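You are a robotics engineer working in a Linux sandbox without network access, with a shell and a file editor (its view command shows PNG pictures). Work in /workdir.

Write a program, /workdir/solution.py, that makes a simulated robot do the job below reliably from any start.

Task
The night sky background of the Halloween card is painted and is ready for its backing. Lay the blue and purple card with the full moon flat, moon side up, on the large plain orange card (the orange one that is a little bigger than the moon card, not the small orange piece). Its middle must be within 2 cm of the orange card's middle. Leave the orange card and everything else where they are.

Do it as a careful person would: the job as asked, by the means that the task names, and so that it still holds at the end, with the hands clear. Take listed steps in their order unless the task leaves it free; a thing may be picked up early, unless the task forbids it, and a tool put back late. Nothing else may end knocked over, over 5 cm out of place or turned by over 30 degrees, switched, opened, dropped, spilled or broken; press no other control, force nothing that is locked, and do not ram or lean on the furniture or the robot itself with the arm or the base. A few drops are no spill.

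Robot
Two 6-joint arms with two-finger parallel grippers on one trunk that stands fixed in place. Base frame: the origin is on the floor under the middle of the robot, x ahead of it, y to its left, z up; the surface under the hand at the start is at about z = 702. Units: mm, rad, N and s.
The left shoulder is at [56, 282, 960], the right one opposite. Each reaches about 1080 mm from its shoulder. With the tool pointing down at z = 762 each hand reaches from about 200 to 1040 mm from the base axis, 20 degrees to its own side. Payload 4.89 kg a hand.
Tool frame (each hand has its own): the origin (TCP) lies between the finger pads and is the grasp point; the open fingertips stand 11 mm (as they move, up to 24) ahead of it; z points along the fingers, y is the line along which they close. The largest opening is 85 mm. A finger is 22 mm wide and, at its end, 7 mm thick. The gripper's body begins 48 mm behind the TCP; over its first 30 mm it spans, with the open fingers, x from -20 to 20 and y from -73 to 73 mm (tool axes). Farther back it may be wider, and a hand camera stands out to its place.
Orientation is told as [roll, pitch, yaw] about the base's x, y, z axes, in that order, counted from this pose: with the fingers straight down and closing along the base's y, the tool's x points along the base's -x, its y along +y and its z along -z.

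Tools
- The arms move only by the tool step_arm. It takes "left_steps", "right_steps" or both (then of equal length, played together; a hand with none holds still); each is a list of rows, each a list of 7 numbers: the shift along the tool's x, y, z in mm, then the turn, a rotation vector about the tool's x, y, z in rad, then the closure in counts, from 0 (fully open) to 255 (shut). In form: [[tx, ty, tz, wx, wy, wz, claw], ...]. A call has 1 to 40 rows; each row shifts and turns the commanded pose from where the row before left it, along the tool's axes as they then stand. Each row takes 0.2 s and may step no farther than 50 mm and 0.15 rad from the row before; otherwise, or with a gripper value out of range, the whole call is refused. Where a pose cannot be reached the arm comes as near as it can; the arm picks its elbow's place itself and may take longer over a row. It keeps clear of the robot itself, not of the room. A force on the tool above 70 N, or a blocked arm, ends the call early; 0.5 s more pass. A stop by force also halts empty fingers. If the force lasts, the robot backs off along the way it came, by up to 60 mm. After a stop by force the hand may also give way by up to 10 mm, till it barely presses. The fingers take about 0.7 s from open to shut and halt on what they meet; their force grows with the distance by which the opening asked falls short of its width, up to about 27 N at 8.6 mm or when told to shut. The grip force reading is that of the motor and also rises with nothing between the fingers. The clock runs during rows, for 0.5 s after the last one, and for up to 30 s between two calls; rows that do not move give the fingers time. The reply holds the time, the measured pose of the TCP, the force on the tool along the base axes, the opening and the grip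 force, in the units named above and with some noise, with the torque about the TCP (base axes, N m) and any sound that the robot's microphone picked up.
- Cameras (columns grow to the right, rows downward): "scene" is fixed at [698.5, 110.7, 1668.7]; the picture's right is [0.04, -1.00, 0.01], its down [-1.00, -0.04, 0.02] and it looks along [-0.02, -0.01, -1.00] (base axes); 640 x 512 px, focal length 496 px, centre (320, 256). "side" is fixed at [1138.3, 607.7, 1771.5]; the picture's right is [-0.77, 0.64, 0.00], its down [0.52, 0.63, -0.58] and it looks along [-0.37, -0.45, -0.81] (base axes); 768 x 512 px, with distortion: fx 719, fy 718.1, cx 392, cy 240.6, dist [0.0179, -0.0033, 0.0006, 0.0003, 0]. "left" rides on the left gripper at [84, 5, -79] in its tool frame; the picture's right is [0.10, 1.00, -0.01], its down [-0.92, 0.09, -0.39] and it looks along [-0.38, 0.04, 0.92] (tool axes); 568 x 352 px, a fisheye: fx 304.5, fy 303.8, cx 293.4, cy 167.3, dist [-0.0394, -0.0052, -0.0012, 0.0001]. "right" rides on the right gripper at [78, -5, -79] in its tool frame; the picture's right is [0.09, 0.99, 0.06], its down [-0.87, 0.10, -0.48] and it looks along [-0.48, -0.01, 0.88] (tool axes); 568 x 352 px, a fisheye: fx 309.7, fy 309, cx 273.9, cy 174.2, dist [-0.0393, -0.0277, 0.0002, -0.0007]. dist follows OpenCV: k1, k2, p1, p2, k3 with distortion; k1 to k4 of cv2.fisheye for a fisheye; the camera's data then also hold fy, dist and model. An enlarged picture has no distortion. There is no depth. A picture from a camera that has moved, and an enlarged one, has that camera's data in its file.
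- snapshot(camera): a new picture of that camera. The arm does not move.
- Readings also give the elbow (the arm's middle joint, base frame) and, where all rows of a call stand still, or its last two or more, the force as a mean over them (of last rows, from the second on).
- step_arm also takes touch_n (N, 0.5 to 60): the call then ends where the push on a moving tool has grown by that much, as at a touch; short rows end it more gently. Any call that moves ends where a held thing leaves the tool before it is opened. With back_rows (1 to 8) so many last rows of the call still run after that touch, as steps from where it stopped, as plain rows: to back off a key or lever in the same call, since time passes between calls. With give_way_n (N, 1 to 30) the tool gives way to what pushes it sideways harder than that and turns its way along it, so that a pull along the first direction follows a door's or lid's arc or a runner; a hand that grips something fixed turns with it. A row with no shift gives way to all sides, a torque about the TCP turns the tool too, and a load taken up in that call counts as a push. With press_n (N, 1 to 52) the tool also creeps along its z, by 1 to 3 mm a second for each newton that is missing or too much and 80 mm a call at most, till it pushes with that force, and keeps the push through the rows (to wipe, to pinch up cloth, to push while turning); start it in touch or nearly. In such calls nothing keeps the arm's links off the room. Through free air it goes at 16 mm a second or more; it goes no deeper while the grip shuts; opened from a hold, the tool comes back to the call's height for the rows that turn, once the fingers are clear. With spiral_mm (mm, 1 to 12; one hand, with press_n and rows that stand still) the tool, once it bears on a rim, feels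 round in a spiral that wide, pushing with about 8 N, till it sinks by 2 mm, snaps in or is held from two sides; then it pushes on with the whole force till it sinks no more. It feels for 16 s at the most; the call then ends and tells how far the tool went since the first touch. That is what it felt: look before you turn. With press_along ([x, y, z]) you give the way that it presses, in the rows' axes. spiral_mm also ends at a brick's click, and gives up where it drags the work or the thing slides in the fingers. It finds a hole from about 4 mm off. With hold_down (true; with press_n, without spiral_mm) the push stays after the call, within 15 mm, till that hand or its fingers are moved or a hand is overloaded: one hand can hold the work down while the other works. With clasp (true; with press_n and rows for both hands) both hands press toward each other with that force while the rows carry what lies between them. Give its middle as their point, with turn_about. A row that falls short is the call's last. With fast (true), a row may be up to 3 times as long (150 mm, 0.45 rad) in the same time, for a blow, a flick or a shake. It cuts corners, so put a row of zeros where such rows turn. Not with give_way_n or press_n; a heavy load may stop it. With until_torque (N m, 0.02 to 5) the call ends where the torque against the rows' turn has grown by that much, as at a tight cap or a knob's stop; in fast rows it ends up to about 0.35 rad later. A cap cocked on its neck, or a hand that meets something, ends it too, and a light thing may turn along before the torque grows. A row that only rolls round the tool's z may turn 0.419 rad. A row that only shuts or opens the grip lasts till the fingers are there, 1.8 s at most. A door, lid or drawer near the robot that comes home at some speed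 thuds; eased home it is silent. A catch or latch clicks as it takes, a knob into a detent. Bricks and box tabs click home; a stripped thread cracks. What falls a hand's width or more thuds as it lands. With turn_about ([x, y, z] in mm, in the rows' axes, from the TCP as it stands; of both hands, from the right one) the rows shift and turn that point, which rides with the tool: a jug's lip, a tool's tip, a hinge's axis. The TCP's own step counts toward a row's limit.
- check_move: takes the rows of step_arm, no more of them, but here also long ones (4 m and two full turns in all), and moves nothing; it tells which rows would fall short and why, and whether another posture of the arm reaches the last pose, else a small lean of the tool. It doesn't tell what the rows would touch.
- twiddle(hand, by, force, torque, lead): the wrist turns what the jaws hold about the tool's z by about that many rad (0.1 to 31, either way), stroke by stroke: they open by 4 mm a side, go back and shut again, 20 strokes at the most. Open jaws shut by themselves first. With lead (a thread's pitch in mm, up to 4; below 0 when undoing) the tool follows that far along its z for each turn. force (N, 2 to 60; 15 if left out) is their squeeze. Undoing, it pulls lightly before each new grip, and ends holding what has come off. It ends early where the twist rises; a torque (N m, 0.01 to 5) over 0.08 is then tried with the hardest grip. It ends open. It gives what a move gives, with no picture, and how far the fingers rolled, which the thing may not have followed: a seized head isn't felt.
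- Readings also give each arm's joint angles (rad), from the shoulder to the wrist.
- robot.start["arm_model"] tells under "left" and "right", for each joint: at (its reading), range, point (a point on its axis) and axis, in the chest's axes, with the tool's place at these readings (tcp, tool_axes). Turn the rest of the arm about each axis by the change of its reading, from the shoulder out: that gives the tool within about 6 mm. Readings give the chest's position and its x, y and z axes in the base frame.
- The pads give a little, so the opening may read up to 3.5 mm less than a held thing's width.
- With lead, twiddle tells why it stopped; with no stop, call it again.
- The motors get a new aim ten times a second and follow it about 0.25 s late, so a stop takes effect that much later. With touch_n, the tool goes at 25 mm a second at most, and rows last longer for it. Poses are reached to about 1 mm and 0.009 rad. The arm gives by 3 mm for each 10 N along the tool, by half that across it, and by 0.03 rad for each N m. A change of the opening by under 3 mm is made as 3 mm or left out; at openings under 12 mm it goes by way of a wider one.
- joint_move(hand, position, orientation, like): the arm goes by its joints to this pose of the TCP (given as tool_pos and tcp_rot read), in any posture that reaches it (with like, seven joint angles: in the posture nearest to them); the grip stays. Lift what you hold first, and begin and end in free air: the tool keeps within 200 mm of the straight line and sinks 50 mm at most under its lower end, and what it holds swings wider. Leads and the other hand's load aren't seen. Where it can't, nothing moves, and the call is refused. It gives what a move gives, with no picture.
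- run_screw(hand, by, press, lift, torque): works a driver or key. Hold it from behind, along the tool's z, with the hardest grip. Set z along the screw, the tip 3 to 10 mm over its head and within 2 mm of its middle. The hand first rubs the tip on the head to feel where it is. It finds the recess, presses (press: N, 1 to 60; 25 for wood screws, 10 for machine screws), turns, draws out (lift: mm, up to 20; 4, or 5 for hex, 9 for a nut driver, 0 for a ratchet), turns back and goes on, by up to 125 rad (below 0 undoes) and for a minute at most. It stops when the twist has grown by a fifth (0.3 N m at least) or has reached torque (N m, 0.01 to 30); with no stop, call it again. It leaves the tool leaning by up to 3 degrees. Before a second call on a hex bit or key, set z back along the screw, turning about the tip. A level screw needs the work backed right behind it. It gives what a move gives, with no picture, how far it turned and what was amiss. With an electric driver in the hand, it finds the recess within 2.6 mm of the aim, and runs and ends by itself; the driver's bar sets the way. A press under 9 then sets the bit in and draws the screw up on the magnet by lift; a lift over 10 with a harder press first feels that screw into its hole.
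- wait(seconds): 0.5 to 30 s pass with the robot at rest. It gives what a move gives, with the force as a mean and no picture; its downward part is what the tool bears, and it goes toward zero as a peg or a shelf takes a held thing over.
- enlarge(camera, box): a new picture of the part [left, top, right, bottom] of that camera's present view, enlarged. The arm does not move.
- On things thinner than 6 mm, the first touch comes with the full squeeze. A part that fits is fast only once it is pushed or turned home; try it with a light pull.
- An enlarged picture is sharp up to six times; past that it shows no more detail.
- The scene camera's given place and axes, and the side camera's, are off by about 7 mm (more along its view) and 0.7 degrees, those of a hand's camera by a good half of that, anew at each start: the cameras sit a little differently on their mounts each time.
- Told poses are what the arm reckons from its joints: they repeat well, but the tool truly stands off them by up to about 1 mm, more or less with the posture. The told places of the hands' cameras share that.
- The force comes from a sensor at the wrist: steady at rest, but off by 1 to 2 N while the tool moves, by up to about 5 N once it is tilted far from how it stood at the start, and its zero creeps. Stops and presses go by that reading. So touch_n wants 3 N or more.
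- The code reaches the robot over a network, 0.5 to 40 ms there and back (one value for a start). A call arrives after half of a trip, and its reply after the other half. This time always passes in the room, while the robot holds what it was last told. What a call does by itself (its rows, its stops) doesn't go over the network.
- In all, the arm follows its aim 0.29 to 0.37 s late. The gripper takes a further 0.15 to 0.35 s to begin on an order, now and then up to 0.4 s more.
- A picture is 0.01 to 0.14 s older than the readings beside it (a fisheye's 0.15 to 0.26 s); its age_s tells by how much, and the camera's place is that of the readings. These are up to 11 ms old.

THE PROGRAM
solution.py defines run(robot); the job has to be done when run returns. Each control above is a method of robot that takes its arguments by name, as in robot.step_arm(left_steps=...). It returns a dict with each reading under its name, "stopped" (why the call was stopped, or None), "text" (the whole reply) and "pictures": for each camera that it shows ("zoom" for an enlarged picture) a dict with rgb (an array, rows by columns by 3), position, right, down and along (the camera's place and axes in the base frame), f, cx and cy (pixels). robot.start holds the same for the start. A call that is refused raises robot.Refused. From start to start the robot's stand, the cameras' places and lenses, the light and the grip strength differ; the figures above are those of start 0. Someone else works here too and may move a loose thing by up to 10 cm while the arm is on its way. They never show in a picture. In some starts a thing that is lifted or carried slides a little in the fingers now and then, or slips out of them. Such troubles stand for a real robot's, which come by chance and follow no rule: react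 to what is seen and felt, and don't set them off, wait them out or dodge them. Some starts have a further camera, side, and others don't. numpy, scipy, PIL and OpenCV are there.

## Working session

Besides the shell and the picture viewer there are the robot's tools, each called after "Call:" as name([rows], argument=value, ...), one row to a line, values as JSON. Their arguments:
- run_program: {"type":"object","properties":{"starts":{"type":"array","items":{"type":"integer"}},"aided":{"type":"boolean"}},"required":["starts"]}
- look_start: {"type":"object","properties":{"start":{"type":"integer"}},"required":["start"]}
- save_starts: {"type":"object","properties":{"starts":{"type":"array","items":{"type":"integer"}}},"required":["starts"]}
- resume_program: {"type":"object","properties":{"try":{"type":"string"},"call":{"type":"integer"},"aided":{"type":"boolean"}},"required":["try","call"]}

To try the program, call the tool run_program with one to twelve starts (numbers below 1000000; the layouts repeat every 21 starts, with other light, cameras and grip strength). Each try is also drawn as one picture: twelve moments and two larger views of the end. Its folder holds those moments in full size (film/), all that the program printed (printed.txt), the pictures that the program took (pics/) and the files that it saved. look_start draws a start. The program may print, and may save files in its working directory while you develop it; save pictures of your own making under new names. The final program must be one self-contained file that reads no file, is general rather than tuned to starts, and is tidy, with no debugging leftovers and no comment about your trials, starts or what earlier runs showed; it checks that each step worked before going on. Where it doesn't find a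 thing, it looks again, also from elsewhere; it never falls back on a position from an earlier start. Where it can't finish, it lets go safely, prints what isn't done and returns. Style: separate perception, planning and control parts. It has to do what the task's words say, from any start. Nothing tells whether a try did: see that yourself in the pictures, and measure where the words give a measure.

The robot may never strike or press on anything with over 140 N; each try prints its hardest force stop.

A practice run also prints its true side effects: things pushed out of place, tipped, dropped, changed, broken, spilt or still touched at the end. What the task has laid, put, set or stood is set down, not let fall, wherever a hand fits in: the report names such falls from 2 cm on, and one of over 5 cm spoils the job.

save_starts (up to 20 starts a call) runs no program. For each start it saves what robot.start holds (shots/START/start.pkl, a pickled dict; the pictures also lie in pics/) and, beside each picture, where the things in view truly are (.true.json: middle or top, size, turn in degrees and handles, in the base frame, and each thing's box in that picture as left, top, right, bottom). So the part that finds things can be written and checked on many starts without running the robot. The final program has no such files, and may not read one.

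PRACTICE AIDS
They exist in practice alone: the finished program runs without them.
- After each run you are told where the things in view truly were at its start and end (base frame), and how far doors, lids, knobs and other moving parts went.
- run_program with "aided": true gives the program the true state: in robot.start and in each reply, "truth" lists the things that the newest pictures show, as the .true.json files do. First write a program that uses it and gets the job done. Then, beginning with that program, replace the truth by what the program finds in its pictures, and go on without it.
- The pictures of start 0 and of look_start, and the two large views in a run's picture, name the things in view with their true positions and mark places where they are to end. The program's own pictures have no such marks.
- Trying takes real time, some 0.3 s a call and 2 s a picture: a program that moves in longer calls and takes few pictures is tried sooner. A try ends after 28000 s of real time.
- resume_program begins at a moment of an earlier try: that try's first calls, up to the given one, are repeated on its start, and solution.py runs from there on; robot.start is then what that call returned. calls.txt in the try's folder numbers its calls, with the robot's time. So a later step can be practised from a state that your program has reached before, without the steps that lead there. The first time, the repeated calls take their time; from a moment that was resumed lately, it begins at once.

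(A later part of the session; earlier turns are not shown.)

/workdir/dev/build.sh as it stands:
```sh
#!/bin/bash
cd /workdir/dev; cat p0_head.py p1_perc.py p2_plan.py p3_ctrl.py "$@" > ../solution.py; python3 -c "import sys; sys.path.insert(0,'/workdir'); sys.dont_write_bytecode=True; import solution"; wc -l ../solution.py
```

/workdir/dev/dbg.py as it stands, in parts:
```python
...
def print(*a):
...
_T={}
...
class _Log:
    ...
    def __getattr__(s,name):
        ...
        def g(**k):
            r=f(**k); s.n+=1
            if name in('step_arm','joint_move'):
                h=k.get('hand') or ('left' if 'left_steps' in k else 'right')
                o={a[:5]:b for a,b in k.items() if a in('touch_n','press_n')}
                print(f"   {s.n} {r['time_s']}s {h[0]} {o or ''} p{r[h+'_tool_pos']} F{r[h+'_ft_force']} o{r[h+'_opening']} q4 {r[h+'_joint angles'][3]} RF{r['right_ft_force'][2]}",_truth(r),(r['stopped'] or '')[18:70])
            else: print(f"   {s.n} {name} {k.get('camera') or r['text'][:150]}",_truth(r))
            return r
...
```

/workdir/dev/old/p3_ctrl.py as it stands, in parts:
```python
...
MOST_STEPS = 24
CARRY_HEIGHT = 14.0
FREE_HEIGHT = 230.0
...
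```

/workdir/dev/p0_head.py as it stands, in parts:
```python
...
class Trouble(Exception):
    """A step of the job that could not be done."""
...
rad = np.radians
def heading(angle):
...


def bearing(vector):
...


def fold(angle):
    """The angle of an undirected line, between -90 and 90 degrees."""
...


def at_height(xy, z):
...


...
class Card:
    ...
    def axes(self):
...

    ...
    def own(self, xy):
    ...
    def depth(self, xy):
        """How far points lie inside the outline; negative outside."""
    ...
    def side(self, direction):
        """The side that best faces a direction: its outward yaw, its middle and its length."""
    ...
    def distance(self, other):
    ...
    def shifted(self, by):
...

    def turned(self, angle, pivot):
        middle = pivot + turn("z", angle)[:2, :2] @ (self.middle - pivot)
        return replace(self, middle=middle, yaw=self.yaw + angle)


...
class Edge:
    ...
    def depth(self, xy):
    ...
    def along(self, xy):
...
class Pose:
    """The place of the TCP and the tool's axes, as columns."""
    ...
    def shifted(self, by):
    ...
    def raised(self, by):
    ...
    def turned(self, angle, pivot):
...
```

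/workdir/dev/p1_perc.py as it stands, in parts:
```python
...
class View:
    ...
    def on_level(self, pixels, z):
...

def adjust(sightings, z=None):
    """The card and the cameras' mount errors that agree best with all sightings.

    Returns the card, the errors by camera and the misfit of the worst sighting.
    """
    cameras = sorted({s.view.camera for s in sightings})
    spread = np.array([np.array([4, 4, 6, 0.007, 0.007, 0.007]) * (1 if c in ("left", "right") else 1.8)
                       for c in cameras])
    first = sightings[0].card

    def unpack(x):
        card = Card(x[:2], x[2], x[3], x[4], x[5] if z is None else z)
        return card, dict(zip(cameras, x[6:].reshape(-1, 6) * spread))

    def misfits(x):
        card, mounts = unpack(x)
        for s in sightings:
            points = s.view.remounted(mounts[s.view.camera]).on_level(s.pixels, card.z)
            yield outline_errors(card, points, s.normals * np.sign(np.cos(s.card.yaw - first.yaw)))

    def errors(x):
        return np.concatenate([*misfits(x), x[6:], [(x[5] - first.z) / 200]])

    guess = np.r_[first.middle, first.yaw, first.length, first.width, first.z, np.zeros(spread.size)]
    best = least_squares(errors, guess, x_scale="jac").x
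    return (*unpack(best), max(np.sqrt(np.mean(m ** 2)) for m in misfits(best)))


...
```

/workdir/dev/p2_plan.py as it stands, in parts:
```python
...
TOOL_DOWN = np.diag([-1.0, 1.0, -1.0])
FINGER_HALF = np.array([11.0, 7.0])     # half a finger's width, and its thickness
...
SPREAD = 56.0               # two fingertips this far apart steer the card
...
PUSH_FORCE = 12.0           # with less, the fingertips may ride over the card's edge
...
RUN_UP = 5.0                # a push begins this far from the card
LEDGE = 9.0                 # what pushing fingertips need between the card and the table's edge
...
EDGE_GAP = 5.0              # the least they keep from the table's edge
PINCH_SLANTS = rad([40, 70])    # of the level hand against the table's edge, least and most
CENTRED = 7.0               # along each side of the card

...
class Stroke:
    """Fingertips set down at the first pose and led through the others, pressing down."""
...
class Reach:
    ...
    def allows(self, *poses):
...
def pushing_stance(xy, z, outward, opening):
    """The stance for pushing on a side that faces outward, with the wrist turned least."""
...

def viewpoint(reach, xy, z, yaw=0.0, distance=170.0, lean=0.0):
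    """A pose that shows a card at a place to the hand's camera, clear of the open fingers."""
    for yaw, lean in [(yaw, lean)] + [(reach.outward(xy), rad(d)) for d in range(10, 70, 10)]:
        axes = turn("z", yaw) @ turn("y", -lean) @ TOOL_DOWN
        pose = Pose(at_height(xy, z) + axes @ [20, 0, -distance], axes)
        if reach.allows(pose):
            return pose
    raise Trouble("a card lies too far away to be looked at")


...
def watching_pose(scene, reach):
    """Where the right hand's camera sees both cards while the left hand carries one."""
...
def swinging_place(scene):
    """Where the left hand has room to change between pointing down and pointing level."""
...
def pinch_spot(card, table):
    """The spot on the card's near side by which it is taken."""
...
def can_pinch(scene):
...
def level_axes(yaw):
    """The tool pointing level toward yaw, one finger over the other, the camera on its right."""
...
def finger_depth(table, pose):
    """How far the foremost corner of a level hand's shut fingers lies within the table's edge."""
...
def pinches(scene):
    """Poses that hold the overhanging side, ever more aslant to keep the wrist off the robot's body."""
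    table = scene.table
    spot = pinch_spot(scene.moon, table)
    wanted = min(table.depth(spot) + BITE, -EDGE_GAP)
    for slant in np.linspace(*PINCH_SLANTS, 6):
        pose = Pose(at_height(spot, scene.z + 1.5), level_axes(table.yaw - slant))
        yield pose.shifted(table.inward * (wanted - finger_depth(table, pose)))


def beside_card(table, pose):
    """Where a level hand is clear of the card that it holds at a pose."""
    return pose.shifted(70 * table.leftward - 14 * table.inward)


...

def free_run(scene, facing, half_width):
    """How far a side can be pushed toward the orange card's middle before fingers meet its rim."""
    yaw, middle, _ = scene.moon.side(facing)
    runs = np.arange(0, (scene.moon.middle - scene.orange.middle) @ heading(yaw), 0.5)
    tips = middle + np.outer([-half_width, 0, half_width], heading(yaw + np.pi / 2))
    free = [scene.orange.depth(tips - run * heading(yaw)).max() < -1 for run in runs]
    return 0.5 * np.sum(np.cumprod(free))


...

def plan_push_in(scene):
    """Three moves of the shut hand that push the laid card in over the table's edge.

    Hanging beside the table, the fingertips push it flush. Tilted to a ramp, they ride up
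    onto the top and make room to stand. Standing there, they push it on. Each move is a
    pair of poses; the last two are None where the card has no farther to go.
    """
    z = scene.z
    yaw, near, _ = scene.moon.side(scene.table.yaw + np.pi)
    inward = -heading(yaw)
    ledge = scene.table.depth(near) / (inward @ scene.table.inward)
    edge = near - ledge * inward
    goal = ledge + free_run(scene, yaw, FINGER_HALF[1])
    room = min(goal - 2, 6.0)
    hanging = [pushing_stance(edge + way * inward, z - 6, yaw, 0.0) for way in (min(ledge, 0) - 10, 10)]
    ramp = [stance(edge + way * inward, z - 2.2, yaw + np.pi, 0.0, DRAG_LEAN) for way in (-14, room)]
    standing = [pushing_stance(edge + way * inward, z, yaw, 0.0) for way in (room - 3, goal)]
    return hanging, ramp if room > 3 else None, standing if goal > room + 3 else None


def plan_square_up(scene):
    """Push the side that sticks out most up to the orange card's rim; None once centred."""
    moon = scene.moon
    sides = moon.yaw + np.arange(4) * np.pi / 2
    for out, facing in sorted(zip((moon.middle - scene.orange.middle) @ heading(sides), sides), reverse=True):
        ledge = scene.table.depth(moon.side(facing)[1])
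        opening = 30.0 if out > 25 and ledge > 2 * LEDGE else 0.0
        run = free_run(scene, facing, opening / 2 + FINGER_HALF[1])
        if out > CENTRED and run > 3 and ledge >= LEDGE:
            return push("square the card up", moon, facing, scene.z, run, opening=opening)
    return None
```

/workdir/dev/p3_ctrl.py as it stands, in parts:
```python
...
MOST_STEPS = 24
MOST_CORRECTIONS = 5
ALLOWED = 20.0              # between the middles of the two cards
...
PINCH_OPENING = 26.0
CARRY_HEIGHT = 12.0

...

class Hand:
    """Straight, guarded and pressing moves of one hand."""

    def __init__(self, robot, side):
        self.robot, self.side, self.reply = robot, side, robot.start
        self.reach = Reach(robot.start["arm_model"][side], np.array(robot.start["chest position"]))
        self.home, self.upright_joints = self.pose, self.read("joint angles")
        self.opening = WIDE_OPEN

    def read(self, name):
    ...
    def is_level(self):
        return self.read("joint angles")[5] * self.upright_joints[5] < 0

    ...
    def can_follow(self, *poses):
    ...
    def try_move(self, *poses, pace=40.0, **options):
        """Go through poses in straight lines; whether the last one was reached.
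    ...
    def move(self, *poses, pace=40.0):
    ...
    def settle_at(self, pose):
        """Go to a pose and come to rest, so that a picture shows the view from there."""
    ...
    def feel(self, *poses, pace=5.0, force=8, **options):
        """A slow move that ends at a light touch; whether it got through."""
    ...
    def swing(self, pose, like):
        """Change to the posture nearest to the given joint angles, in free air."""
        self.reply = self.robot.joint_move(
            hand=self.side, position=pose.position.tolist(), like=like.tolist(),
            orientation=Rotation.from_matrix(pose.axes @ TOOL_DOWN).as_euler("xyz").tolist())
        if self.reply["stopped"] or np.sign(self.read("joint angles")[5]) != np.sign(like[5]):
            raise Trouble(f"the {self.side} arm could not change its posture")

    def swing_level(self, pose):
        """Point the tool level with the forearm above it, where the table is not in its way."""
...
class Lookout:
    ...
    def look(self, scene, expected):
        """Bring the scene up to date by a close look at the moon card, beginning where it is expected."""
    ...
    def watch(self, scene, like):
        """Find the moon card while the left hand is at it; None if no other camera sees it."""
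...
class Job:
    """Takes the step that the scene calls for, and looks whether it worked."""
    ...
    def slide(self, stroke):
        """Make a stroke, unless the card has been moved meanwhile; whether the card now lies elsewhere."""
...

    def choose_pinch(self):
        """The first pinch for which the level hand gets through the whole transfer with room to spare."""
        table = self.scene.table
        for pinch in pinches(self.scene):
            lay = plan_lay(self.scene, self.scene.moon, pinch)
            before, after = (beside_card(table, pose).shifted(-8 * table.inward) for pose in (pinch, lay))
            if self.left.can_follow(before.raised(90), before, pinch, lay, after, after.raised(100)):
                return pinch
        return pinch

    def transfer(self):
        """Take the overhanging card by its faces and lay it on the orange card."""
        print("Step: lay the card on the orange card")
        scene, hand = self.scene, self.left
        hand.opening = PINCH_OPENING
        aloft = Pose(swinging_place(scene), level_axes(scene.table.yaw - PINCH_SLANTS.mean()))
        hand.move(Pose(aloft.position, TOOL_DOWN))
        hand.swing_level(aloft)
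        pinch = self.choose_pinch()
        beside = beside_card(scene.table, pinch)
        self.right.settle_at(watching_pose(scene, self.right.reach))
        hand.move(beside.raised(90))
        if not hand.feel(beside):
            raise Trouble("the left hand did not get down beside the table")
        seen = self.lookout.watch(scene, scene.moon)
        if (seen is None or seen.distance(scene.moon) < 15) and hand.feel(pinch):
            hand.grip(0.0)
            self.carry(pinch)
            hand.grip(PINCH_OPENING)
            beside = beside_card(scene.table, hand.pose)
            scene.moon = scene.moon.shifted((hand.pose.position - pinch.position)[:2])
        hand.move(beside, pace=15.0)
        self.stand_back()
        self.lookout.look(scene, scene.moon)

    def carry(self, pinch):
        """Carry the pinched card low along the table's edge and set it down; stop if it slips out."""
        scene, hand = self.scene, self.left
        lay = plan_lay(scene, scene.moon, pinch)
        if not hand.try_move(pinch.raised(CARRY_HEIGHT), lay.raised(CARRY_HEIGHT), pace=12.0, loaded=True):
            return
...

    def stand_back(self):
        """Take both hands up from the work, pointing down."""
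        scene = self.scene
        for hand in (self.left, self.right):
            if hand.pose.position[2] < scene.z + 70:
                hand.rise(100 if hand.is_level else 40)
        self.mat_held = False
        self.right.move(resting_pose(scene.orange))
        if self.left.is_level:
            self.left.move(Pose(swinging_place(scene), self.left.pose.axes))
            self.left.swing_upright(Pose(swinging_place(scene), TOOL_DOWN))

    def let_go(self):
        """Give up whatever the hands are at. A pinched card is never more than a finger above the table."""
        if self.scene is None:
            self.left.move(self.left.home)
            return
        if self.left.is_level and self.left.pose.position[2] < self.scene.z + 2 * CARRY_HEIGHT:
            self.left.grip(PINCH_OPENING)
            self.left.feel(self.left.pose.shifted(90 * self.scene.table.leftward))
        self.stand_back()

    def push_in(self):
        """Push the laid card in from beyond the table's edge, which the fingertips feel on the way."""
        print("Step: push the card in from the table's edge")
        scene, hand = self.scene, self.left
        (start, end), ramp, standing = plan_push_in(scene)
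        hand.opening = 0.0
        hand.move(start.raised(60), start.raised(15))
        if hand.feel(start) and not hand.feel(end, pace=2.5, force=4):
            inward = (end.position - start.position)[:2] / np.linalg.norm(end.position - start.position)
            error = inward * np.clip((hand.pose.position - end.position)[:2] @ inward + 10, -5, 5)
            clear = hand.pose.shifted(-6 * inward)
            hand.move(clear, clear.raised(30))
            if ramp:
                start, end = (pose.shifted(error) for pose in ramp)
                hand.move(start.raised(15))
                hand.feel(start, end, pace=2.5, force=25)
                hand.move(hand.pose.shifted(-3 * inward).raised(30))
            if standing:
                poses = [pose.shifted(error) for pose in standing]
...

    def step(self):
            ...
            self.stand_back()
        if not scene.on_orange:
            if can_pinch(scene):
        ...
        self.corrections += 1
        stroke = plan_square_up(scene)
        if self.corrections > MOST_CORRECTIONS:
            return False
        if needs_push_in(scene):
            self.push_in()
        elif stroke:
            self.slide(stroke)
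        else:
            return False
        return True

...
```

```bash
cd /workdir/dev; mkdir -p old/v3; cp p?_*.py old/v3/; python3 - <<'E'
s=open('p0_head.py').read()
old='''        return replace(self, middle=middle, yaw=self.yaw + angle)
'''
assert old in s
s=s.replace(old,old+'''
    def carried(self, start, end):
        """The card as a level hand takes it along from one pose to another."""
        twist = bearing(end.axes[:, 2]) - bearing(start.axes[:, 2])
        card = self.turned(twist, start.position[:2]).shifted((end.position - start.position)[:2])
        return replace(card, z=end.position[2])
''')
old='''    def turned(self, angle, pivot):
        spin, pivot'''
s=s.replace(old,'''    def on_level(self, z):
        return Pose(at_height(self.position[:2], z), self.axes)

'''+old)
open('p0_head.py','w').write(s)

s=open('p1_perc.py').read()
s=s.replace('''def adjust(sightings''','''def left_behind(seen, before, expected, grip):
    """Whether a card that was to be carried lies apart from the fingers, or has not come along."""
    way = expected.distance(before)
    return seen.depth(grip.position) < -25 or (way > 25 and seen.distance(before) < 0.4 * way)


def has_slid(seen, expected, grip):
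    """Whether the fingers are at another spot of a carried card than expected."""
    return np.linalg.norm(np.abs(seen.own(grip.position)) - np.abs(expected.own(grip.position))) > 8


def adjust(sightings''')
open('p1_perc.py','w').write(s)

s=open('p2_plan.py').read()
a=s.index('def beside_card('); b=s.index('def free_run(')
s=s[:a]+'''def beside_card(card, table, grip):
    """Where a level hand is clear of the card that it holds at a pose."""
    beyond = max(table.along(pinch_spot(card, table)) - table.along(grip.position), 0)
    return grip.shifted((beyond + 72) * table.leftward - 14 * table.inward)


def plan_lay(scene, grip):
    """The pose that lays the held card as far onto the orange card as the lower finger allows."""
    held, table = scene.moon, scene.table
    slant = table.yaw - bearing(grip.axes[:, 2])
    twist = np.clip(fold(scene.working_yaw - held.yaw), max(slant - PINCH_SLANTS[1], -rad(20)), rad(5))
    pose = grip.on_level(scene.z + PINCH_HEIGHT).turned(twist, held.middle).shifted(scene.orange.middle - held.middle)
    lengthwise = heading(held.side(table.yaw)[0] + twist)
    return pose.shifted(-lengthwise * max(finger_depth(table, pose) + EDGE_GAP, 0) / (lengthwise @ table.inward))


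'''+s[b:]
s=s.replace("at_height(spot, scene.z + 1.5)","at_height(spot, scene.z + PINCH_HEIGHT)")
s=s.replace("PINCH_SLANTS = ","PINCH_HEIGHT = 1.8          # of the TCP over the table, as the card is taken and let go\nPINCH_SLANTS = ")
open('p2_plan.py','w').write(s)

s=open('p3_ctrl.py').read()
s=s.replace('''class Hand:''','''def wrist_pitch(joints):
    """Zero with the tool pointing down; minus 90 degrees with it level under the forearm."""
    return joints[4] - joints[1] - joints[3]


class Hand:''')
s=s.replace('''self.read("joint angles")[5] * self.upright_joints[5] < 0''','''wrist_pitch(self.read("joint angles")) < -np.pi / 4''')
s=s.replace('''np.sign(self.read("joint angles")[5]) != np.sign(like[5])''','''abs(wrist_pitch(self.read("joint angles")) - wrist_pitch(like)) > 0.5''')
a=s.index('    def choose_pinch('); b=s.index('    def stand_back(')
s=s[:a]+'''    def choose_pinch(self):
        """The first pinch for which the level hand gets through the whole transfer with room to spare."""
        moon, table = self.scene.moon, self.scene.table
        for pinch in pinches(self.scene):
            lay = plan_lay(self.scene, pinch)
            before, after = (beside_card(moon.carried(pinch, pose), table, pose).shifted(-8 * table.inward)
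                             for pose in (pinch, lay))
            if self.left.can_follow(before.raised(90), before, pinch, lay, after, after.raised(100)):
                return pinch
        return pinch

    def transfer(self):
        """Take the overhanging card by its faces and lay it on the orange card."""
        print("Step: lay the card on the orange card")
        scene, hand = self.scene, self.left
        hand.opening = PINCH_OPENING
        aloft = Pose(swinging_place(scene), level_axes(scene.table.yaw - PINCH_SLANTS.mean()))
        hand.move(Pose(aloft.position, TOOL_DOWN))
        hand.swing_level(aloft)
        self.right.settle_at(watching_pose(scene, self.right.reach))
        if self.take(self.choose_pinch()) and self.carry():
            self.release()
        self.stand_back()
        self.lookout.look(scene, scene.moon)

    def take(self, pinch):
        """Shut the level hand on the overhanging card; False if it has been moved or the way is blocked."""
        scene, hand = self.scene, self.left
        beside = beside_card(scene.moon, scene.table, pinch)
        hand.move(beside.raised(90))
        if not hand.feel(beside):
            raise Trouble("the left hand did not get down beside the table")
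        seen = self.lookout.watch(scene, scene.moon)
        if (seen is None or seen.distance(scene.moon) < 15) and hand.feel(pinch):
            hand.grip(0.0)
            return True
        hand.move(beside, pace=15.0)
        return False

    def carry(self):
        """Carry the pinched card low along the table's edge and lower it; False if it slips out.

        After a stop or a slide in the fingers, a move aside shows whether the card still comes along.
        """
        scene, hand = self.scene, self.left
        height = scene.z + PINCH_HEIGHT + CARRY_HEIGHT
        for leg, aside in enumerate([0, 40, 0, 40, 0, 40, 0]):
            before, grip = scene.moon, hand.pose
            goal = plan_lay(scene, grip).shifted(aside * scene.table.leftward)
            arrived = hand.try_move(grip.on_level(height), goal.on_level(height), pace=12.0, loaded=True)
            expected = before.carried(grip, hand.pose)
            scene.moon, grip = self.lookout.watch(scene, expected) or expected, hand.pose
            if left_behind(scene.moon, before, expected, grip):
                return False
            if arrived and not aside and not has_slid(scene.moon, expected, grip):
                lay = plan_lay(scene, grip).shifted(-1.5 * leg * scene.table.inward)
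                lowered = hand.feel(lay.on_level(height), lay, loaded=True)
                scene.moon = scene.moon.carried(grip, hand.pose)
                if lowered:
                    return True
        raise Trouble("the moon card could not be carried to its place")

    def release(self):
        """Open the lowered hand and draw it away from the card's side."""
        self.left.grip(PINCH_OPENING)
        self.left.move(beside_card(self.scene.moon, self.scene.table, self.left.pose), pace=15.0)

'''+s[b:]
a=s.index('    def let_go('); b=s.index('    def push_in(')
s=s[:a]+'''    def let_go(self):
        """Give up whatever the hands are at; a pinched card is set down where it is."""
        scene, hand = self.scene, self.left
        if scene is None:
            hand.move(hand.home)
            return
        if hand.is_level and hand.pose.position[2] < scene.z + 2 * CARRY_HEIGHT:
            hand.feel(hand.pose.on_level(scene.z + PINCH_HEIGHT))
            scene.moon = self.lookout.watch(scene, scene.moon) or scene.moon
            with suppress(Trouble):
                self.release()
        self.stand_back()

'''+s[b:]
open('p3_ctrl.py','w').write(s)

s=open('dbg.py').read()
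s=s.replace("q4 {r[h+'_joint angles'][3]}","wp {wrist_pitch(r[h+'_joint angles']):.2f}")
open('dbg.py','w').write(s)
E
cat > fault.py <<'E'

# FAULT INJECTION
_tm=Hand.try_move; _S={'n':0}; _ji=Job.__init__
def _j(self,r): _ji(self,r); _S['job']=self; _S['mode']={527:('under',0.85,False),695:('held',0.8,True),637:('under',0.45,True),581:('raise',0.3,True)}.get(round(_T['orange backing card']['centre'][0]))
Job.__init__=_j
def _t2(hand,*poses,**k):
    if not k.get('loaded') or _S['n'] or not _S['mode']: return _tm(hand,*poses,**k)
    _S['n']=1; kind,f,stop=_S['mode']; sc=_S['job'].scene
    mid=poses[0].shifted(f*(poses[1].position-poses[0].position)[:2])
    hand.move(poses[0],mid,pace=12.0)
    if kind=='raise': raise Trouble('injected')
    if kind=='under':
        low=mid.raised(-CARRY_HEIGHT); hand.feel(low); hand.grip(26.0)
        out=low.shifted(72*sc.table.leftward-14*sc.table.inward)
        hand.move(out,pace=15.0); hand.grip(0.0); hand.move(out.raised(40),mid.raised(28),mid,pace=10.0)
    print('INJECTED')
    return False if stop else _tm(hand,poses[1],**k)
Hand.try_move=_t2
E
./build.sh dbg.py fault.py
```

```text
1407 ../solution.py
```

Call:
run_program(starts=[2,10,12,7], aided=true)

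```text
start 2: the program ran to its end; ended at 194 s after 107 calls; force stops 0; side effects: none; picture: runs/023_start2/film.png
truly, at the start (base frame, mm): night sky card middle [898.0, 81.0, 846.0], turned -27.0 degrees; orange backing card middle [527.0, -199.0, 840.0], turned -97.0 degrees; purple ink pad lid middle [839.0, -309.0, 860.0], turned -64.0 degrees; white card blank middle [780.0, 381.0, 840.0], turned -78.0 degrees; black cardstock strip middle [749.0, -477.0, 840.0], its own corners [[734.0, -418.0, 840.0], [740.0, -538.0, 840.0], [765.0, -536.0, 840.0], [753.0, -416.0, 840.0]], 100% lying open; purple ink pad middle [839.0, -309.0, 853.0], turned -64.0 degrees; black cardstock sheet middle [787.0, -475.0, 840.0], its own corners [[753.0, -416.0, 840.0], [765.0, -536.0, 840.0], [817.0, -534.0, 840.0], [811.0, -413.0, 840.0]], 100% lying open; black card blank middle [869.0, 375.0, 840.0], turned -85.0 degrees; white pencil middle [897.0, -280.0, 850.0], turned 136.0 degrees; paper ghost middle [909.0, -190.0, 846.0], turned -90.0 degrees; glue tape runner middle [875.0, -501.0, 849.0], turned 110.0 degrees; crossbones die middle [934.0, -243.0, 847.0], turned -90.0 degrees; bat die middle [952.0, -212.0, 847.0], turned -90.0 degrees; paper pumpkin middle [933.0, -141.0, 846.0], turned -90.0 degrees; orange card blank middle [953.0, 375.0, 840.0], turned -89.0 degrees
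truly, at the end (base frame, mm): night sky card middle [516.0, -171.0, 840.0], turned -64.0 degrees; orange backing card middle [527.0, -199.0, 840.0], turned -97.0 degrees; black cardstock strip middle [749.0, -477.0, 840.0], its own corners [[734.0, -418.0, 840.0], [740.0, -538.0, 840.0], [765.0, -536.0, 840.0], [753.0, -416.0, 840.0]], 100% lying open; black cardstock sheet middle [787.0, -475.0, 840.0], its own corners [[753.0, -416.0, 840.0], [765.0, -536.0, 840.0], [817.0, -534.0, 840.0], [811.0, -413.0, 840.0]], 100% lying open; yellow card strip middle [772.0, -734.0, 840.0], turned -87.0 degrees; punch ram middle [852.0, -670.0, 876.0], slid to -0.0 (shut 0.0, open 9.0); circle punch lever middle [870.0, -680.0, 900.0], turned to -0.0 degrees (shut 0.0, open 7.0); purple ink pad lid middle [839.0, -309.0, 860.0], turned -64.0 degrees; silver card strip middle [772.0, -797.0, 840.0], turned -94.0 degrees; purple ink pad middle [839.0, -309.0, 853.0], turned -64.0 degrees; glue tape runner middle [875.0, -501.0, 849.0], turned 110.0 degrees; circle punch middle [871.0, -681.0, 874.0], turned -121.0 degrees; paper ghost middle [909.0, -190.0, 846.0], turned -90.0 degrees; white pencil middle [897.0, -280.0, 850.0], turned 136.0 degrees
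truly, parts that move: punch ram slides from 0 (shut) to 9 (open) mm: -0 at the start, -0 to -0 on the way, -0 at the end; circle punch lever turns from 0 (shut) to 7 (open) degrees: -0 at the start, -0 to -0 on the way, -0 at the end
Trouble: the moon card still lies 30 mm from the orange card's middle
Trouble: the moon card still lies 30 mm from the orange card's middle
Trouble: the moon card still lies 29 mm from the orange card's middle
Not done: the moon card has not been laid on the middle of the orange card.

start 10: the program ran to its end; ended at 195 s after 103 calls; force stops 0; side effects: none; picture: runs/023_start10/film.png
truly, at the start (base frame, mm): night sky card middle [1051.0, 275.0, 820.0], turned -41.0 degrees; orange backing card middle [695.0, -29.0, 813.0], turned -87.0 degrees; white card blank middle [911.0, 555.0, 813.0], turned -87.0 degrees
truly, at the end (base frame, mm): night sky card middle [694.0, -31.0, 814.0], turned -87.0 degrees; orange backing card middle [697.0, -29.0, 813.0], turned -87.0 degrees; punch ram middle [976.0, -475.0, 848.0], slid to -0.0 (shut 0.0, open 9.0); circle punch lever middle [996.0, -474.0, 871.0], turned to -0.0 degrees (shut 0.0, open 7.0); black cardstock strip middle [946.0, -292.0, 813.0], its own corners [[926.0, -234.0, 813.0], [942.0, -353.0, 813.0], [967.0, -350.0, 813.0], [945.0, -232.0, 813.0]], 100% lying open; purple ink pad lid middle [1022.0, -117.0, 835.0], turned -59.0 degrees; black cardstock sheet middle [984.0, -287.0, 813.0], its own corners [[945.0, -231.0, 813.0], [968.0, -350.0, 813.0], [1019.0, -343.0, 813.0], [1002.0, -224.0, 813.0]], 100% lying open; circle punch middle [997.0, -474.0, 846.0], turned -87.0 degrees; purple ink pad middle [1022.0, -117.0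, 827.0], turned -59.0 degrees; yellow card strip middle [990.0, -546.0, 813.0], turned -82.0 degrees; silver card strip middle [995.0, -608.0, 813.0], turned -89.0 degrees; white pencil middle [1078.0, -84.0, 823.0], turned 140.0 degrees; paper ghost middle [1082.0, 7.0, 820.0], turned -85.0 degrees
truly, parts that move: punch ram slides from 0 (shut) to 9 (open) mm: -0 at the start, -0 to -0 on the way, -0 at the end; circle punch lever turns from 0 (shut) to 7 (open) degrees: -0 at the start, -0 to -0 on the way, -0 at the end
Done: the moon card lies on the orange card, 3 mm from its middle.

start 12: the program ran to its end; ended at 249 s after 129 calls; force stops 0; side effects: none; picture: runs/023_start12/film.png
truly, at the start (base frame, mm): night sky card middle [924.0, 145.0, 768.0], turned -46.0 degrees; orange backing card middle [637.0, -123.0, 762.0], turned -93.0 degrees; white card blank middle [798.0, 385.0, 762.0], turned -75.0 degrees; black cardstock strip middle [842.0, -344.0, 762.0], its own corners [[824.0, -295.0, 762.0], [840.0, -396.0, 762.0], [861.0, -393.0, 762.0], [840.0, -292.0, 762.0]], 100% lying open; black card blank middle [865.0, 397.0, 762.0], turned -109.0 degrees; black cardstock sheet middle [875.0, -339.0, 762.0], its own corners [[840.0, -292.0, 762.0], [861.0, -393.0, 762.0], [905.0, -386.0, 762.0], [889.0, -284.0, 762.0]], 100% lying open; circle punch lever middle [895.0, -436.0, 816.0], turned to -0.0 degrees (shut 0.0, open 7.0); punch ram middle [878.0, -439.0, 795.0], slid to -0.0 (shut 0.0, open 9.0); purple ink pad lid middle [904.0, -193.0, 782.0], turned -58.0 degrees; purple ink pad middle [904.0, -193.0, 775.0], turned -58.0 degrees; orange card blank middle [937.0, 398.0, 762.0], turned -75.0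 degrees; circle punch middle [896.0, -436.0, 793.0], turned -79.0 degrees; clear cutting plate middle [914.0, 546.0, 801.0], turned -84.0 degrees; white pencil middle [951.0, -163.0, 771.0], turned 141.0 degrees; die cutting machine crank middle [800.0, 647.0, 884.0], turned to -0.0 degrees (shut 0.0, open 360.0); glue tape runner middle [989.0, -340.0, 770.0], turned 66.0 degrees
truly, at the end (base frame, mm): night sky card middle [632.0, -125.0, 762.0], turned -93.0 degrees; orange backing card middle [637.0, -123.0, 762.0], turned -93.0 degrees; punch ram middle [878.0, -439.0, 795.0], slid to -0.0 (shut 0.0, open 9.0); circle punch lever middle [895.0, -436.0, 816.0], turned to -0.0 degrees (shut 0.0, open 7.0); purple ink pad lid middle [906.0, -193.0, 782.0], turned -58.0 degrees; purple ink pad middle [906.0, -193.0, 775.0], turned -58.0 degrees; yellow card strip middle [883.0, -561.0, 762.0], turned -81.0 degrees; black cardstock strip middle [842.0, -344.0, 762.0], its own corners [[824.0, -295.0, 762.0], [840.0, -396.0, 762.0], [861.0, -393.0, 762.0], [840.0, -292.0, 762.0]], 100% lying open; circle punch middle [896.0, -436.0, 793.0], turned -79.0 degrees; silver card strip middle [889.0, -614.0, 762.0], turned -88.0 degrees; black cardstock sheet middle [875.0, -339.0, 762.0], its own corners [[840.0, -292.0, 762.0], [861.0, -393.0, 762.0], [905.0, -386.0, 762.0], [889.0, -284.0, 762.0]], 100% lying open; white pencil middle [953.0, -163.0, 771.0], turned 142.0 degrees; paper ghost middle [955.0, -85.0, 768.0], turned -84.0 degrees; paper pumpkin middle [972.0, -42.0, 768.0], turned -84.0 degrees; crossbones die middle [982.0, -128.0, 768.0], turned -84.0 degrees; fine paint brush middle [979.0, -13.0, 771.0], turned 38.0 degrees
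truly, parts that move: circle punch lever turns from 0 (shut) to 7 (open) degrees: -0 at the start, -0 to -0 on the way, -0 at the end; punch ram slides from 0 (shut) to 9 (open) mm: -0 at the start, -0 to -0 on the way, -0 at the end; die cutting machine crank turns from 0 (shut) to 360 (open) degrees: -0 at the start, -0 to -0 on the way, -0 at the end
Done: the moon card lies on the orange card, 6 mm from its middle.

start 7: the program ran to its end; ended at 226 s after 129 calls; force stops 0; side effects: none; picture: runs/023_start7/film.png
truly, at the start (base frame, mm): night sky card middle [862.0, 269.0, 794.0], turned -37.0 degrees; orange backing card middle [581.0, 5.0, 788.0], turned -88.0 degrees; white card blank middle [741.0, 508.0, 788.0], turned -71.0 degrees; black card blank middle [806.0, 516.0, 788.0], turned -76.0 degrees; black cardstock strip middle [786.0, -228.0, 788.0], its own corners [[767.0, -178.0, 788.0], [784.0, -281.0, 788.0], [806.0, -277.0, 788.0], [784.0, -176.0, 788.0]], 100% lying open; purple ink pad lid middle [847.0, -75.0, 809.0], turned -58.0 degrees; black cardstock sheet middle [819.0, -222.0, 788.0], its own corners [[784.0, -176.0, 788.0], [806.0, -277.0, 788.0], [850.0, -270.0, 788.0], [833.0, -167.0, 788.0]], 100% lying open; purple ink pad middle [847.0, -75.0, 801.0], turned -58.0 degrees; orange card blank middle [869.0, 520.0, 788.0], turned -78.0 degrees; white pencil middle [894.0, -45.0, 797.0], turned 142.0 degrees; glass craft board middle [895.0, 159.0, 791.0], turned -84.0 degrees; clear cutting plate middle [849.0, 668.0, 829.0], turned -84.0 degrees; die cutting machine crank middle [733.0, 768.0, 915.0], turned to -0.0 degrees (shut 0.0, open 360.0); paper ghost middle [896.0, 33.0, 794.0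], turned -84.0 degrees
truly, at the end (base frame, mm): night sky card middle [578.0, 5.0, 788.0], turned -87.0 degrees; orange backing card middle [581.0, 5.0, 788.0], turned -88.0 degrees; purple ink pad lid middle [847.0, -75.0, 809.0], turned -58.0 degrees; purple ink pad middle [847.0, -75.0, 801.0], turned -58.0 degrees; black cardstock strip middle [786.0, -228.0, 788.0], its own corners [[767.0, -178.0, 788.0], [784.0, -281.0, 788.0], [806.0, -277.0, 788.0], [784.0, -176.0, 788.0]], 100% lying open; yellow card strip middle [830.0, -446.0, 788.0], turned -81.0 degrees; black cardstock sheet middle [819.0, -222.0, 788.0], its own corners [[784.0, -176.0, 788.0], [806.0, -277.0, 788.0], [850.0, -270.0, 788.0], [833.0, -167.0, 788.0]], 100% lying open; silver card strip middle [836.0, -499.0, 788.0], turned -88.0 degrees; punch ram middle [898.0, -369.0, 822.0], slid to -0.0 (shut 0.0, open 9.0); circle punch lever middle [913.0, -379.0, 845.0], turned to -0.0 degrees (shut 0.0, open 7.0); white pencil middle [895.0, -45.0, 797.0], turned 142.0 degrees; paper ghost middle [896.0, 33.0, 794.0], turned -84.0 degrees; paper pumpkin middle [912.0, 77.0, 794.0], turned -84.0 degrees; crossbones die middle [923.0, -10.0, 794.0], turned -84.0 degrees; fine paint brush middle [919.0, 106.0, 797.0], turned 39.0 degrees; glass craft board middle [895.0, 159.0, 791.0], turned -83.0 degrees
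truly, parts that move: die cutting machine crank turns from 0 (shut) to 360 (open) degrees: -0 at the start, -0 to -0 on the way, -0 at the end; punch ram slides from 0 (shut) to 9 (open) mm: -0 at the start, -0 to -0 on the way, -0 at the end; circle punch lever turns from 0 (shut) to 7 (open) degrees: -0 at the start, -0 to -0 on the way, -0 at the end
Trouble: injected
Done: the moon card lies on the orange card, 3 mm from its middle.
```

```bash
cd /workdir/dev; for s in 2; do echo == $s; grep SURVEY ../runs/023_start$s/log.txt | cut -c1-150; sed -e 's/ gh\[[^]]*\]//' -e 's/ RF[-0-9.]*//' -e 's/ O\[[^]]*\] y[-0-9]*//' ../runs/023_start$s/log.txt | awk '/Step: lay/{f=1} f' | grep -v 'check_move\|snapshot' | sed -n 9,30p | cut -c1-150; done; ./sum.sh 023_start12 | tail -8 | cut -c1-110; grep -ho ' l .* wp [-0-9.]*' ../runs/023_*/log.txt | awk '{printf "%.1f\n",$NF}' | sort -n | uniq -c | xargs
```

```text
== 2
  SURVEY M [898.3  79.9] y63.0 err[ 0.3 -1.1] 0 O [-0.  -0.2] 0 mat -33.9 0.0 gap -250 tab 84.9 0.0 size [150.1 116.4] [156.4 122.1] [[116.0, 150.0], 
   75 141.4s l  p[411.2, 166.7, 841.7] F[1.1, 1.8, -2.7] o0.4 wp -1.57  M[483, 130, 841] y-7 t0 [841, 842] 
   76 147.0s l  p[414.8, -106.8, 854.2] F[1.1, 1.9, -2.6] o0.4 wp -1.57  M[487, -144, 854] y-7 t0 [853, 855] 
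   77 148.2s l {'touch': 8} p[414.6, -109.0, 842.0] F[0.9, 2.0, -2.0] o0.4 wp -1.57  M[487, -146, 842] y-7 t0 [841, 842] 
   78 150.0s l  p[414.6, -109.0, 842.0] F[1.2, 1.6, -2.4] o26.0 wp -1.57  M[487, -146, 840] y-7 t0 [840, 840] 
   79 151.6s l  p[400.1, -37.3, 842.1] F[0.8, 1.1, -2.6] o26.0 wp -1.57  M[487, -146, 840] y-7 t0 [840, 840] 
   80 153.4s l  p[400.1, -37.3, 842.1] F[1.0, 1.1, -2.6] o0.0 wp -1.57  M[487, -146, 840] y-7 t0 [840, 840] 
   81 157.0s l  p[414.6, -108.9, 854.2] F[1.1, 1.6, -1.9] o0.0 wp -1.57  M[487, -146, 840] y-7 t0 [840, 840] 
INJECTED
   82 158.6s l  p[415.3, -157.7, 853.8] F[1.1, 2.4, -2.7] o0.0 wp -1.57  M[494, -135, 840] y14 t0 [840, 840] 
  WATCH M [ 491.4 -141.4] y13.9 err[-2.6 -6.4] -0 O [-0.  -0.2] 0 mat -33.7 -0.0 gap 169
   84 159.8s l  p[417.6, -160.2, 854.6] F[0.6, 1.9, -2.9] o0.0 wp -1.57  M[501, -136, 840] y13 t0 [840, 840] 
  WATCH M [ 498.4 -142.3] y12.7 err[-2.6 -6.3] -0 O [-0.  -0.2] 0 mat -33.7 -0.0 gap 155
   86 161.9s l  p[418.9, -223.3, 853.4] F[0.6, 2.1, -3.1] o0.0 wp -1.57  M[509, -157, 840] y26 t0 [840, 840] 
  WATCH M [ 514.8 -165.1] y26.3 err[ 5.8 -8.1] 0 O [-0.  -0.2] 0 mat -33.7 -0.0 gap 149
   88 163.7s l  p[419.3, -222.6, 953.4] F[1.0, 1.4, -3.2] o0.0 wp -1.57  M[509, -157, 840] y26 t0 [840, 840] 
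   89 166.6s r  p[526.4, -579.2, 1070.0] F[-0.9, -0.1, 1.1] o56.4 wp -0.00  M[509, -157, 840] y26 t0 [840, 840] 
   90 168.6s l  p[472.5, 20.6, 1069.8] F[0.6, 1.1, -2.7] o0.0 wp -1.58  M[509, -157, 840] y26 t0 [840, 840] 
   91 171.8s l  p[472.2, 21.2, 1070.6] F[-1.1, 0.4, 0.3] o0.0 wp -0.00  M[509, -157, 840] y26 t0 [840, 840] 
   92 173.9s l  p[494.9, -165.7, 1010.9] F[-1.0, 0.2, 0.3] o84.8 wp 0.01  M[509, -157, 840] y26 t0 [840, 840] 
  LOOK M [ 509.6 -157.3] y26.3 err[ 0.6 -0.3] 0 O [0.1 0.8] 0 mat -33.7 -0.0 gap 131 dev [-5.2  7.8] 0
Step: square the card up
   94 177.9s l  p[476.8, -91.5, 877.9] F[0.2, -0.1, 0.0] o29.6 wp -0.07  M[509, -157, 840] y26 t0 [840, 840] 
  W [574 30] y3 err[0 -11] 1 O [0 -1] 0 mat -86 6 gap 151
  W [571 17] y11 err[-0 -9] 0 O [0 -1] 0 mat -86 6 gap 152
  lay on orange card [571 25] y11 err[-0 -0] -0 O [0 -1] 0 mat -86 6 gap 154 dev [-0 8] -0
  W [572 26] y10 err[-0 -0] -0 O [0 -1] 0 mat -86 6 gap 154
  W [596 -120] y-2 err[1 0] 1 O [0 -1] 0 mat -86 6 gap 154
  lay on orange card [595 -123] y-3 err[-0 -0] -0 O [0 -0] 0 mat -86 6 gap 142 dev [-1 -1] -0
  push in from table [631 -125] y-3 err[-0 -0] -0 O [0 -0] 0 mat -86 6 gap 107 dev [-5 -2] -0
  rd, 6 mm from its middle.
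75 -1.6 1 -1.5 25 -0.1 30 -0.0 48 0.0 26 0.1 4 0.2 13 0.3 53 0.4 3 0.6
```

```bash
cd /workdir/dev; python3 - <<'E'
s=open('p2_plan.py').read()
a=s.index('def free_run('); b=s.index('def plan_push_in(')
s=s[:a]+'''def is_laid(scene):
    """Whether the card lies on the orange card so that pushes, rather than another lift, should centre it."""
    across = heading(scene.moon.side(scene.table.yaw)[0] + np.pi / 2)
    aside = abs((scene.moon.middle - scene.orange.middle) @ across)
    return scene.on_orange and (aside < 25 or not can_pinch(scene))


def inward_run(scene):
    """How far the near side can be pushed toward the orange card's middle before fingers meet its rim."""
    yaw, middle, _ = scene.moon.side(scene.table.yaw + np.pi)
    runs = np.arange(0, (scene.moon.middle - scene.orange.middle) @ heading(yaw), 0.5)
    tips = fingertips(middle, yaw, 0.0)
    free = [scene.orange.depth(tips - run * heading(yaw)).max() < -1 for run in runs]
    return 0.5 * np.sum(np.cumprod(free))


def needs_push_in(scene):
    """Whether the laid card has to go inward from where there is no table for fingertips to stand on."""
    yaw, near, _ = scene.moon.side(scene.table.yaw + np.pi)
    return scene.table.depth(fingertips(near, yaw, 0.0)).min() < LEDGE + 2 and inward_run(scene) > FLUSH


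'''+s[b:]
s=s.replace("goal = ledge + free_run(scene, yaw, FINGER_HALF[1])","goal = ledge + inward_run(scene)")
a=s.index('def plan_square_up(')
s=s[:a]+'''def plan_square_up(scene):
    """Push what sticks out most up to the orange card's rim, which also straightens it; None once flush."""
    moon, orange = scene.moon, scene.orange
    runs = np.arange(0, orange.length, 0.5)
    longest, stroke = FLUSH, None
    for facing in orange.yaw + np.arange(4) * np.pi / 2:
        outward, rim = heading(facing), orange.side(facing)[1]
        end = moon.middle + outward * ((rim - moon.middle) @ outward + 1)
        for opening in (SPREAD, SPREAD / 2, 0.0):
            tips = fingertips(end, facing, opening)
            run = runs[moon.depth(tips + runs[:, None, None] * outward).max(1) > 0].max(initial=0)
            if scene.table.depth([tips, tips + run * outward]).min() < LEDGE:
                continue
            if run > longest:
                poses = [pushing_stance(end + way * outward, scene.z, facing, opening) for way in (run + RUN_UP, 0)]
                stroke = Stroke("square the card up", poses, opening, PUSH_FORCE, moon.shifted(-run * outward))
                longest = run
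            break
    return stroke


'''
s=s.replace('''def viewpoint(''','''def fingertips(xy, outward, opening):
    """The two ends of the line along which fingertips push on a side that faces outward."""
    return xy + np.outer([-1, 1], heading(outward + np.pi / 2)) * (opening / 2 + FINGER_HALF[1])


def viewpoint(''')
s=s.replace("CENTRED = 7.0               # along each side of the card","FLUSH = 4.0                 # a card that sticks out by less over the orange one is left as it is")
open('p2_plan.py','w').write(s)
s=open('p3_ctrl.py').read()
s=s.replace("if not scene.on_orange:","if not is_laid(scene):")
old='''        stroke = plan_square_up(scene)
        if self.corrections > MOST_CORRECTIONS:
            return False
        if needs_push_in(scene):
            self.push_in()
        elif stroke:
            self.slide(stroke)
'''
assert old in s
s=s.replace(old,'''        if self.corrections > MOST_CORRECTIONS:
            return False
        stroke = plan_square_up(scene)
        if stroke:
            self.slide(stroke)
        elif needs_push_in(scene):
            self.push_in()
''').replace("MOST_CORRECTIONS = 5","MOST_CORRECTIONS = 6").replace("CARRY_HEIGHT = 12.0","CARRY_HEIGHT = 14.0")
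open('p3_ctrl.py','w').write(s)
s=open('fault.py').read()
s=s.replace("637:('under',0.45,True)","637:('under',0.8,True),586:('under',0.95,False)")
open('fault.py','w').write(s)
E
grep -n "CENTRED\|free_run" p?_*.py; ./build.sh dbg.py fault.py
```

```text
1426 ../solution.py
```

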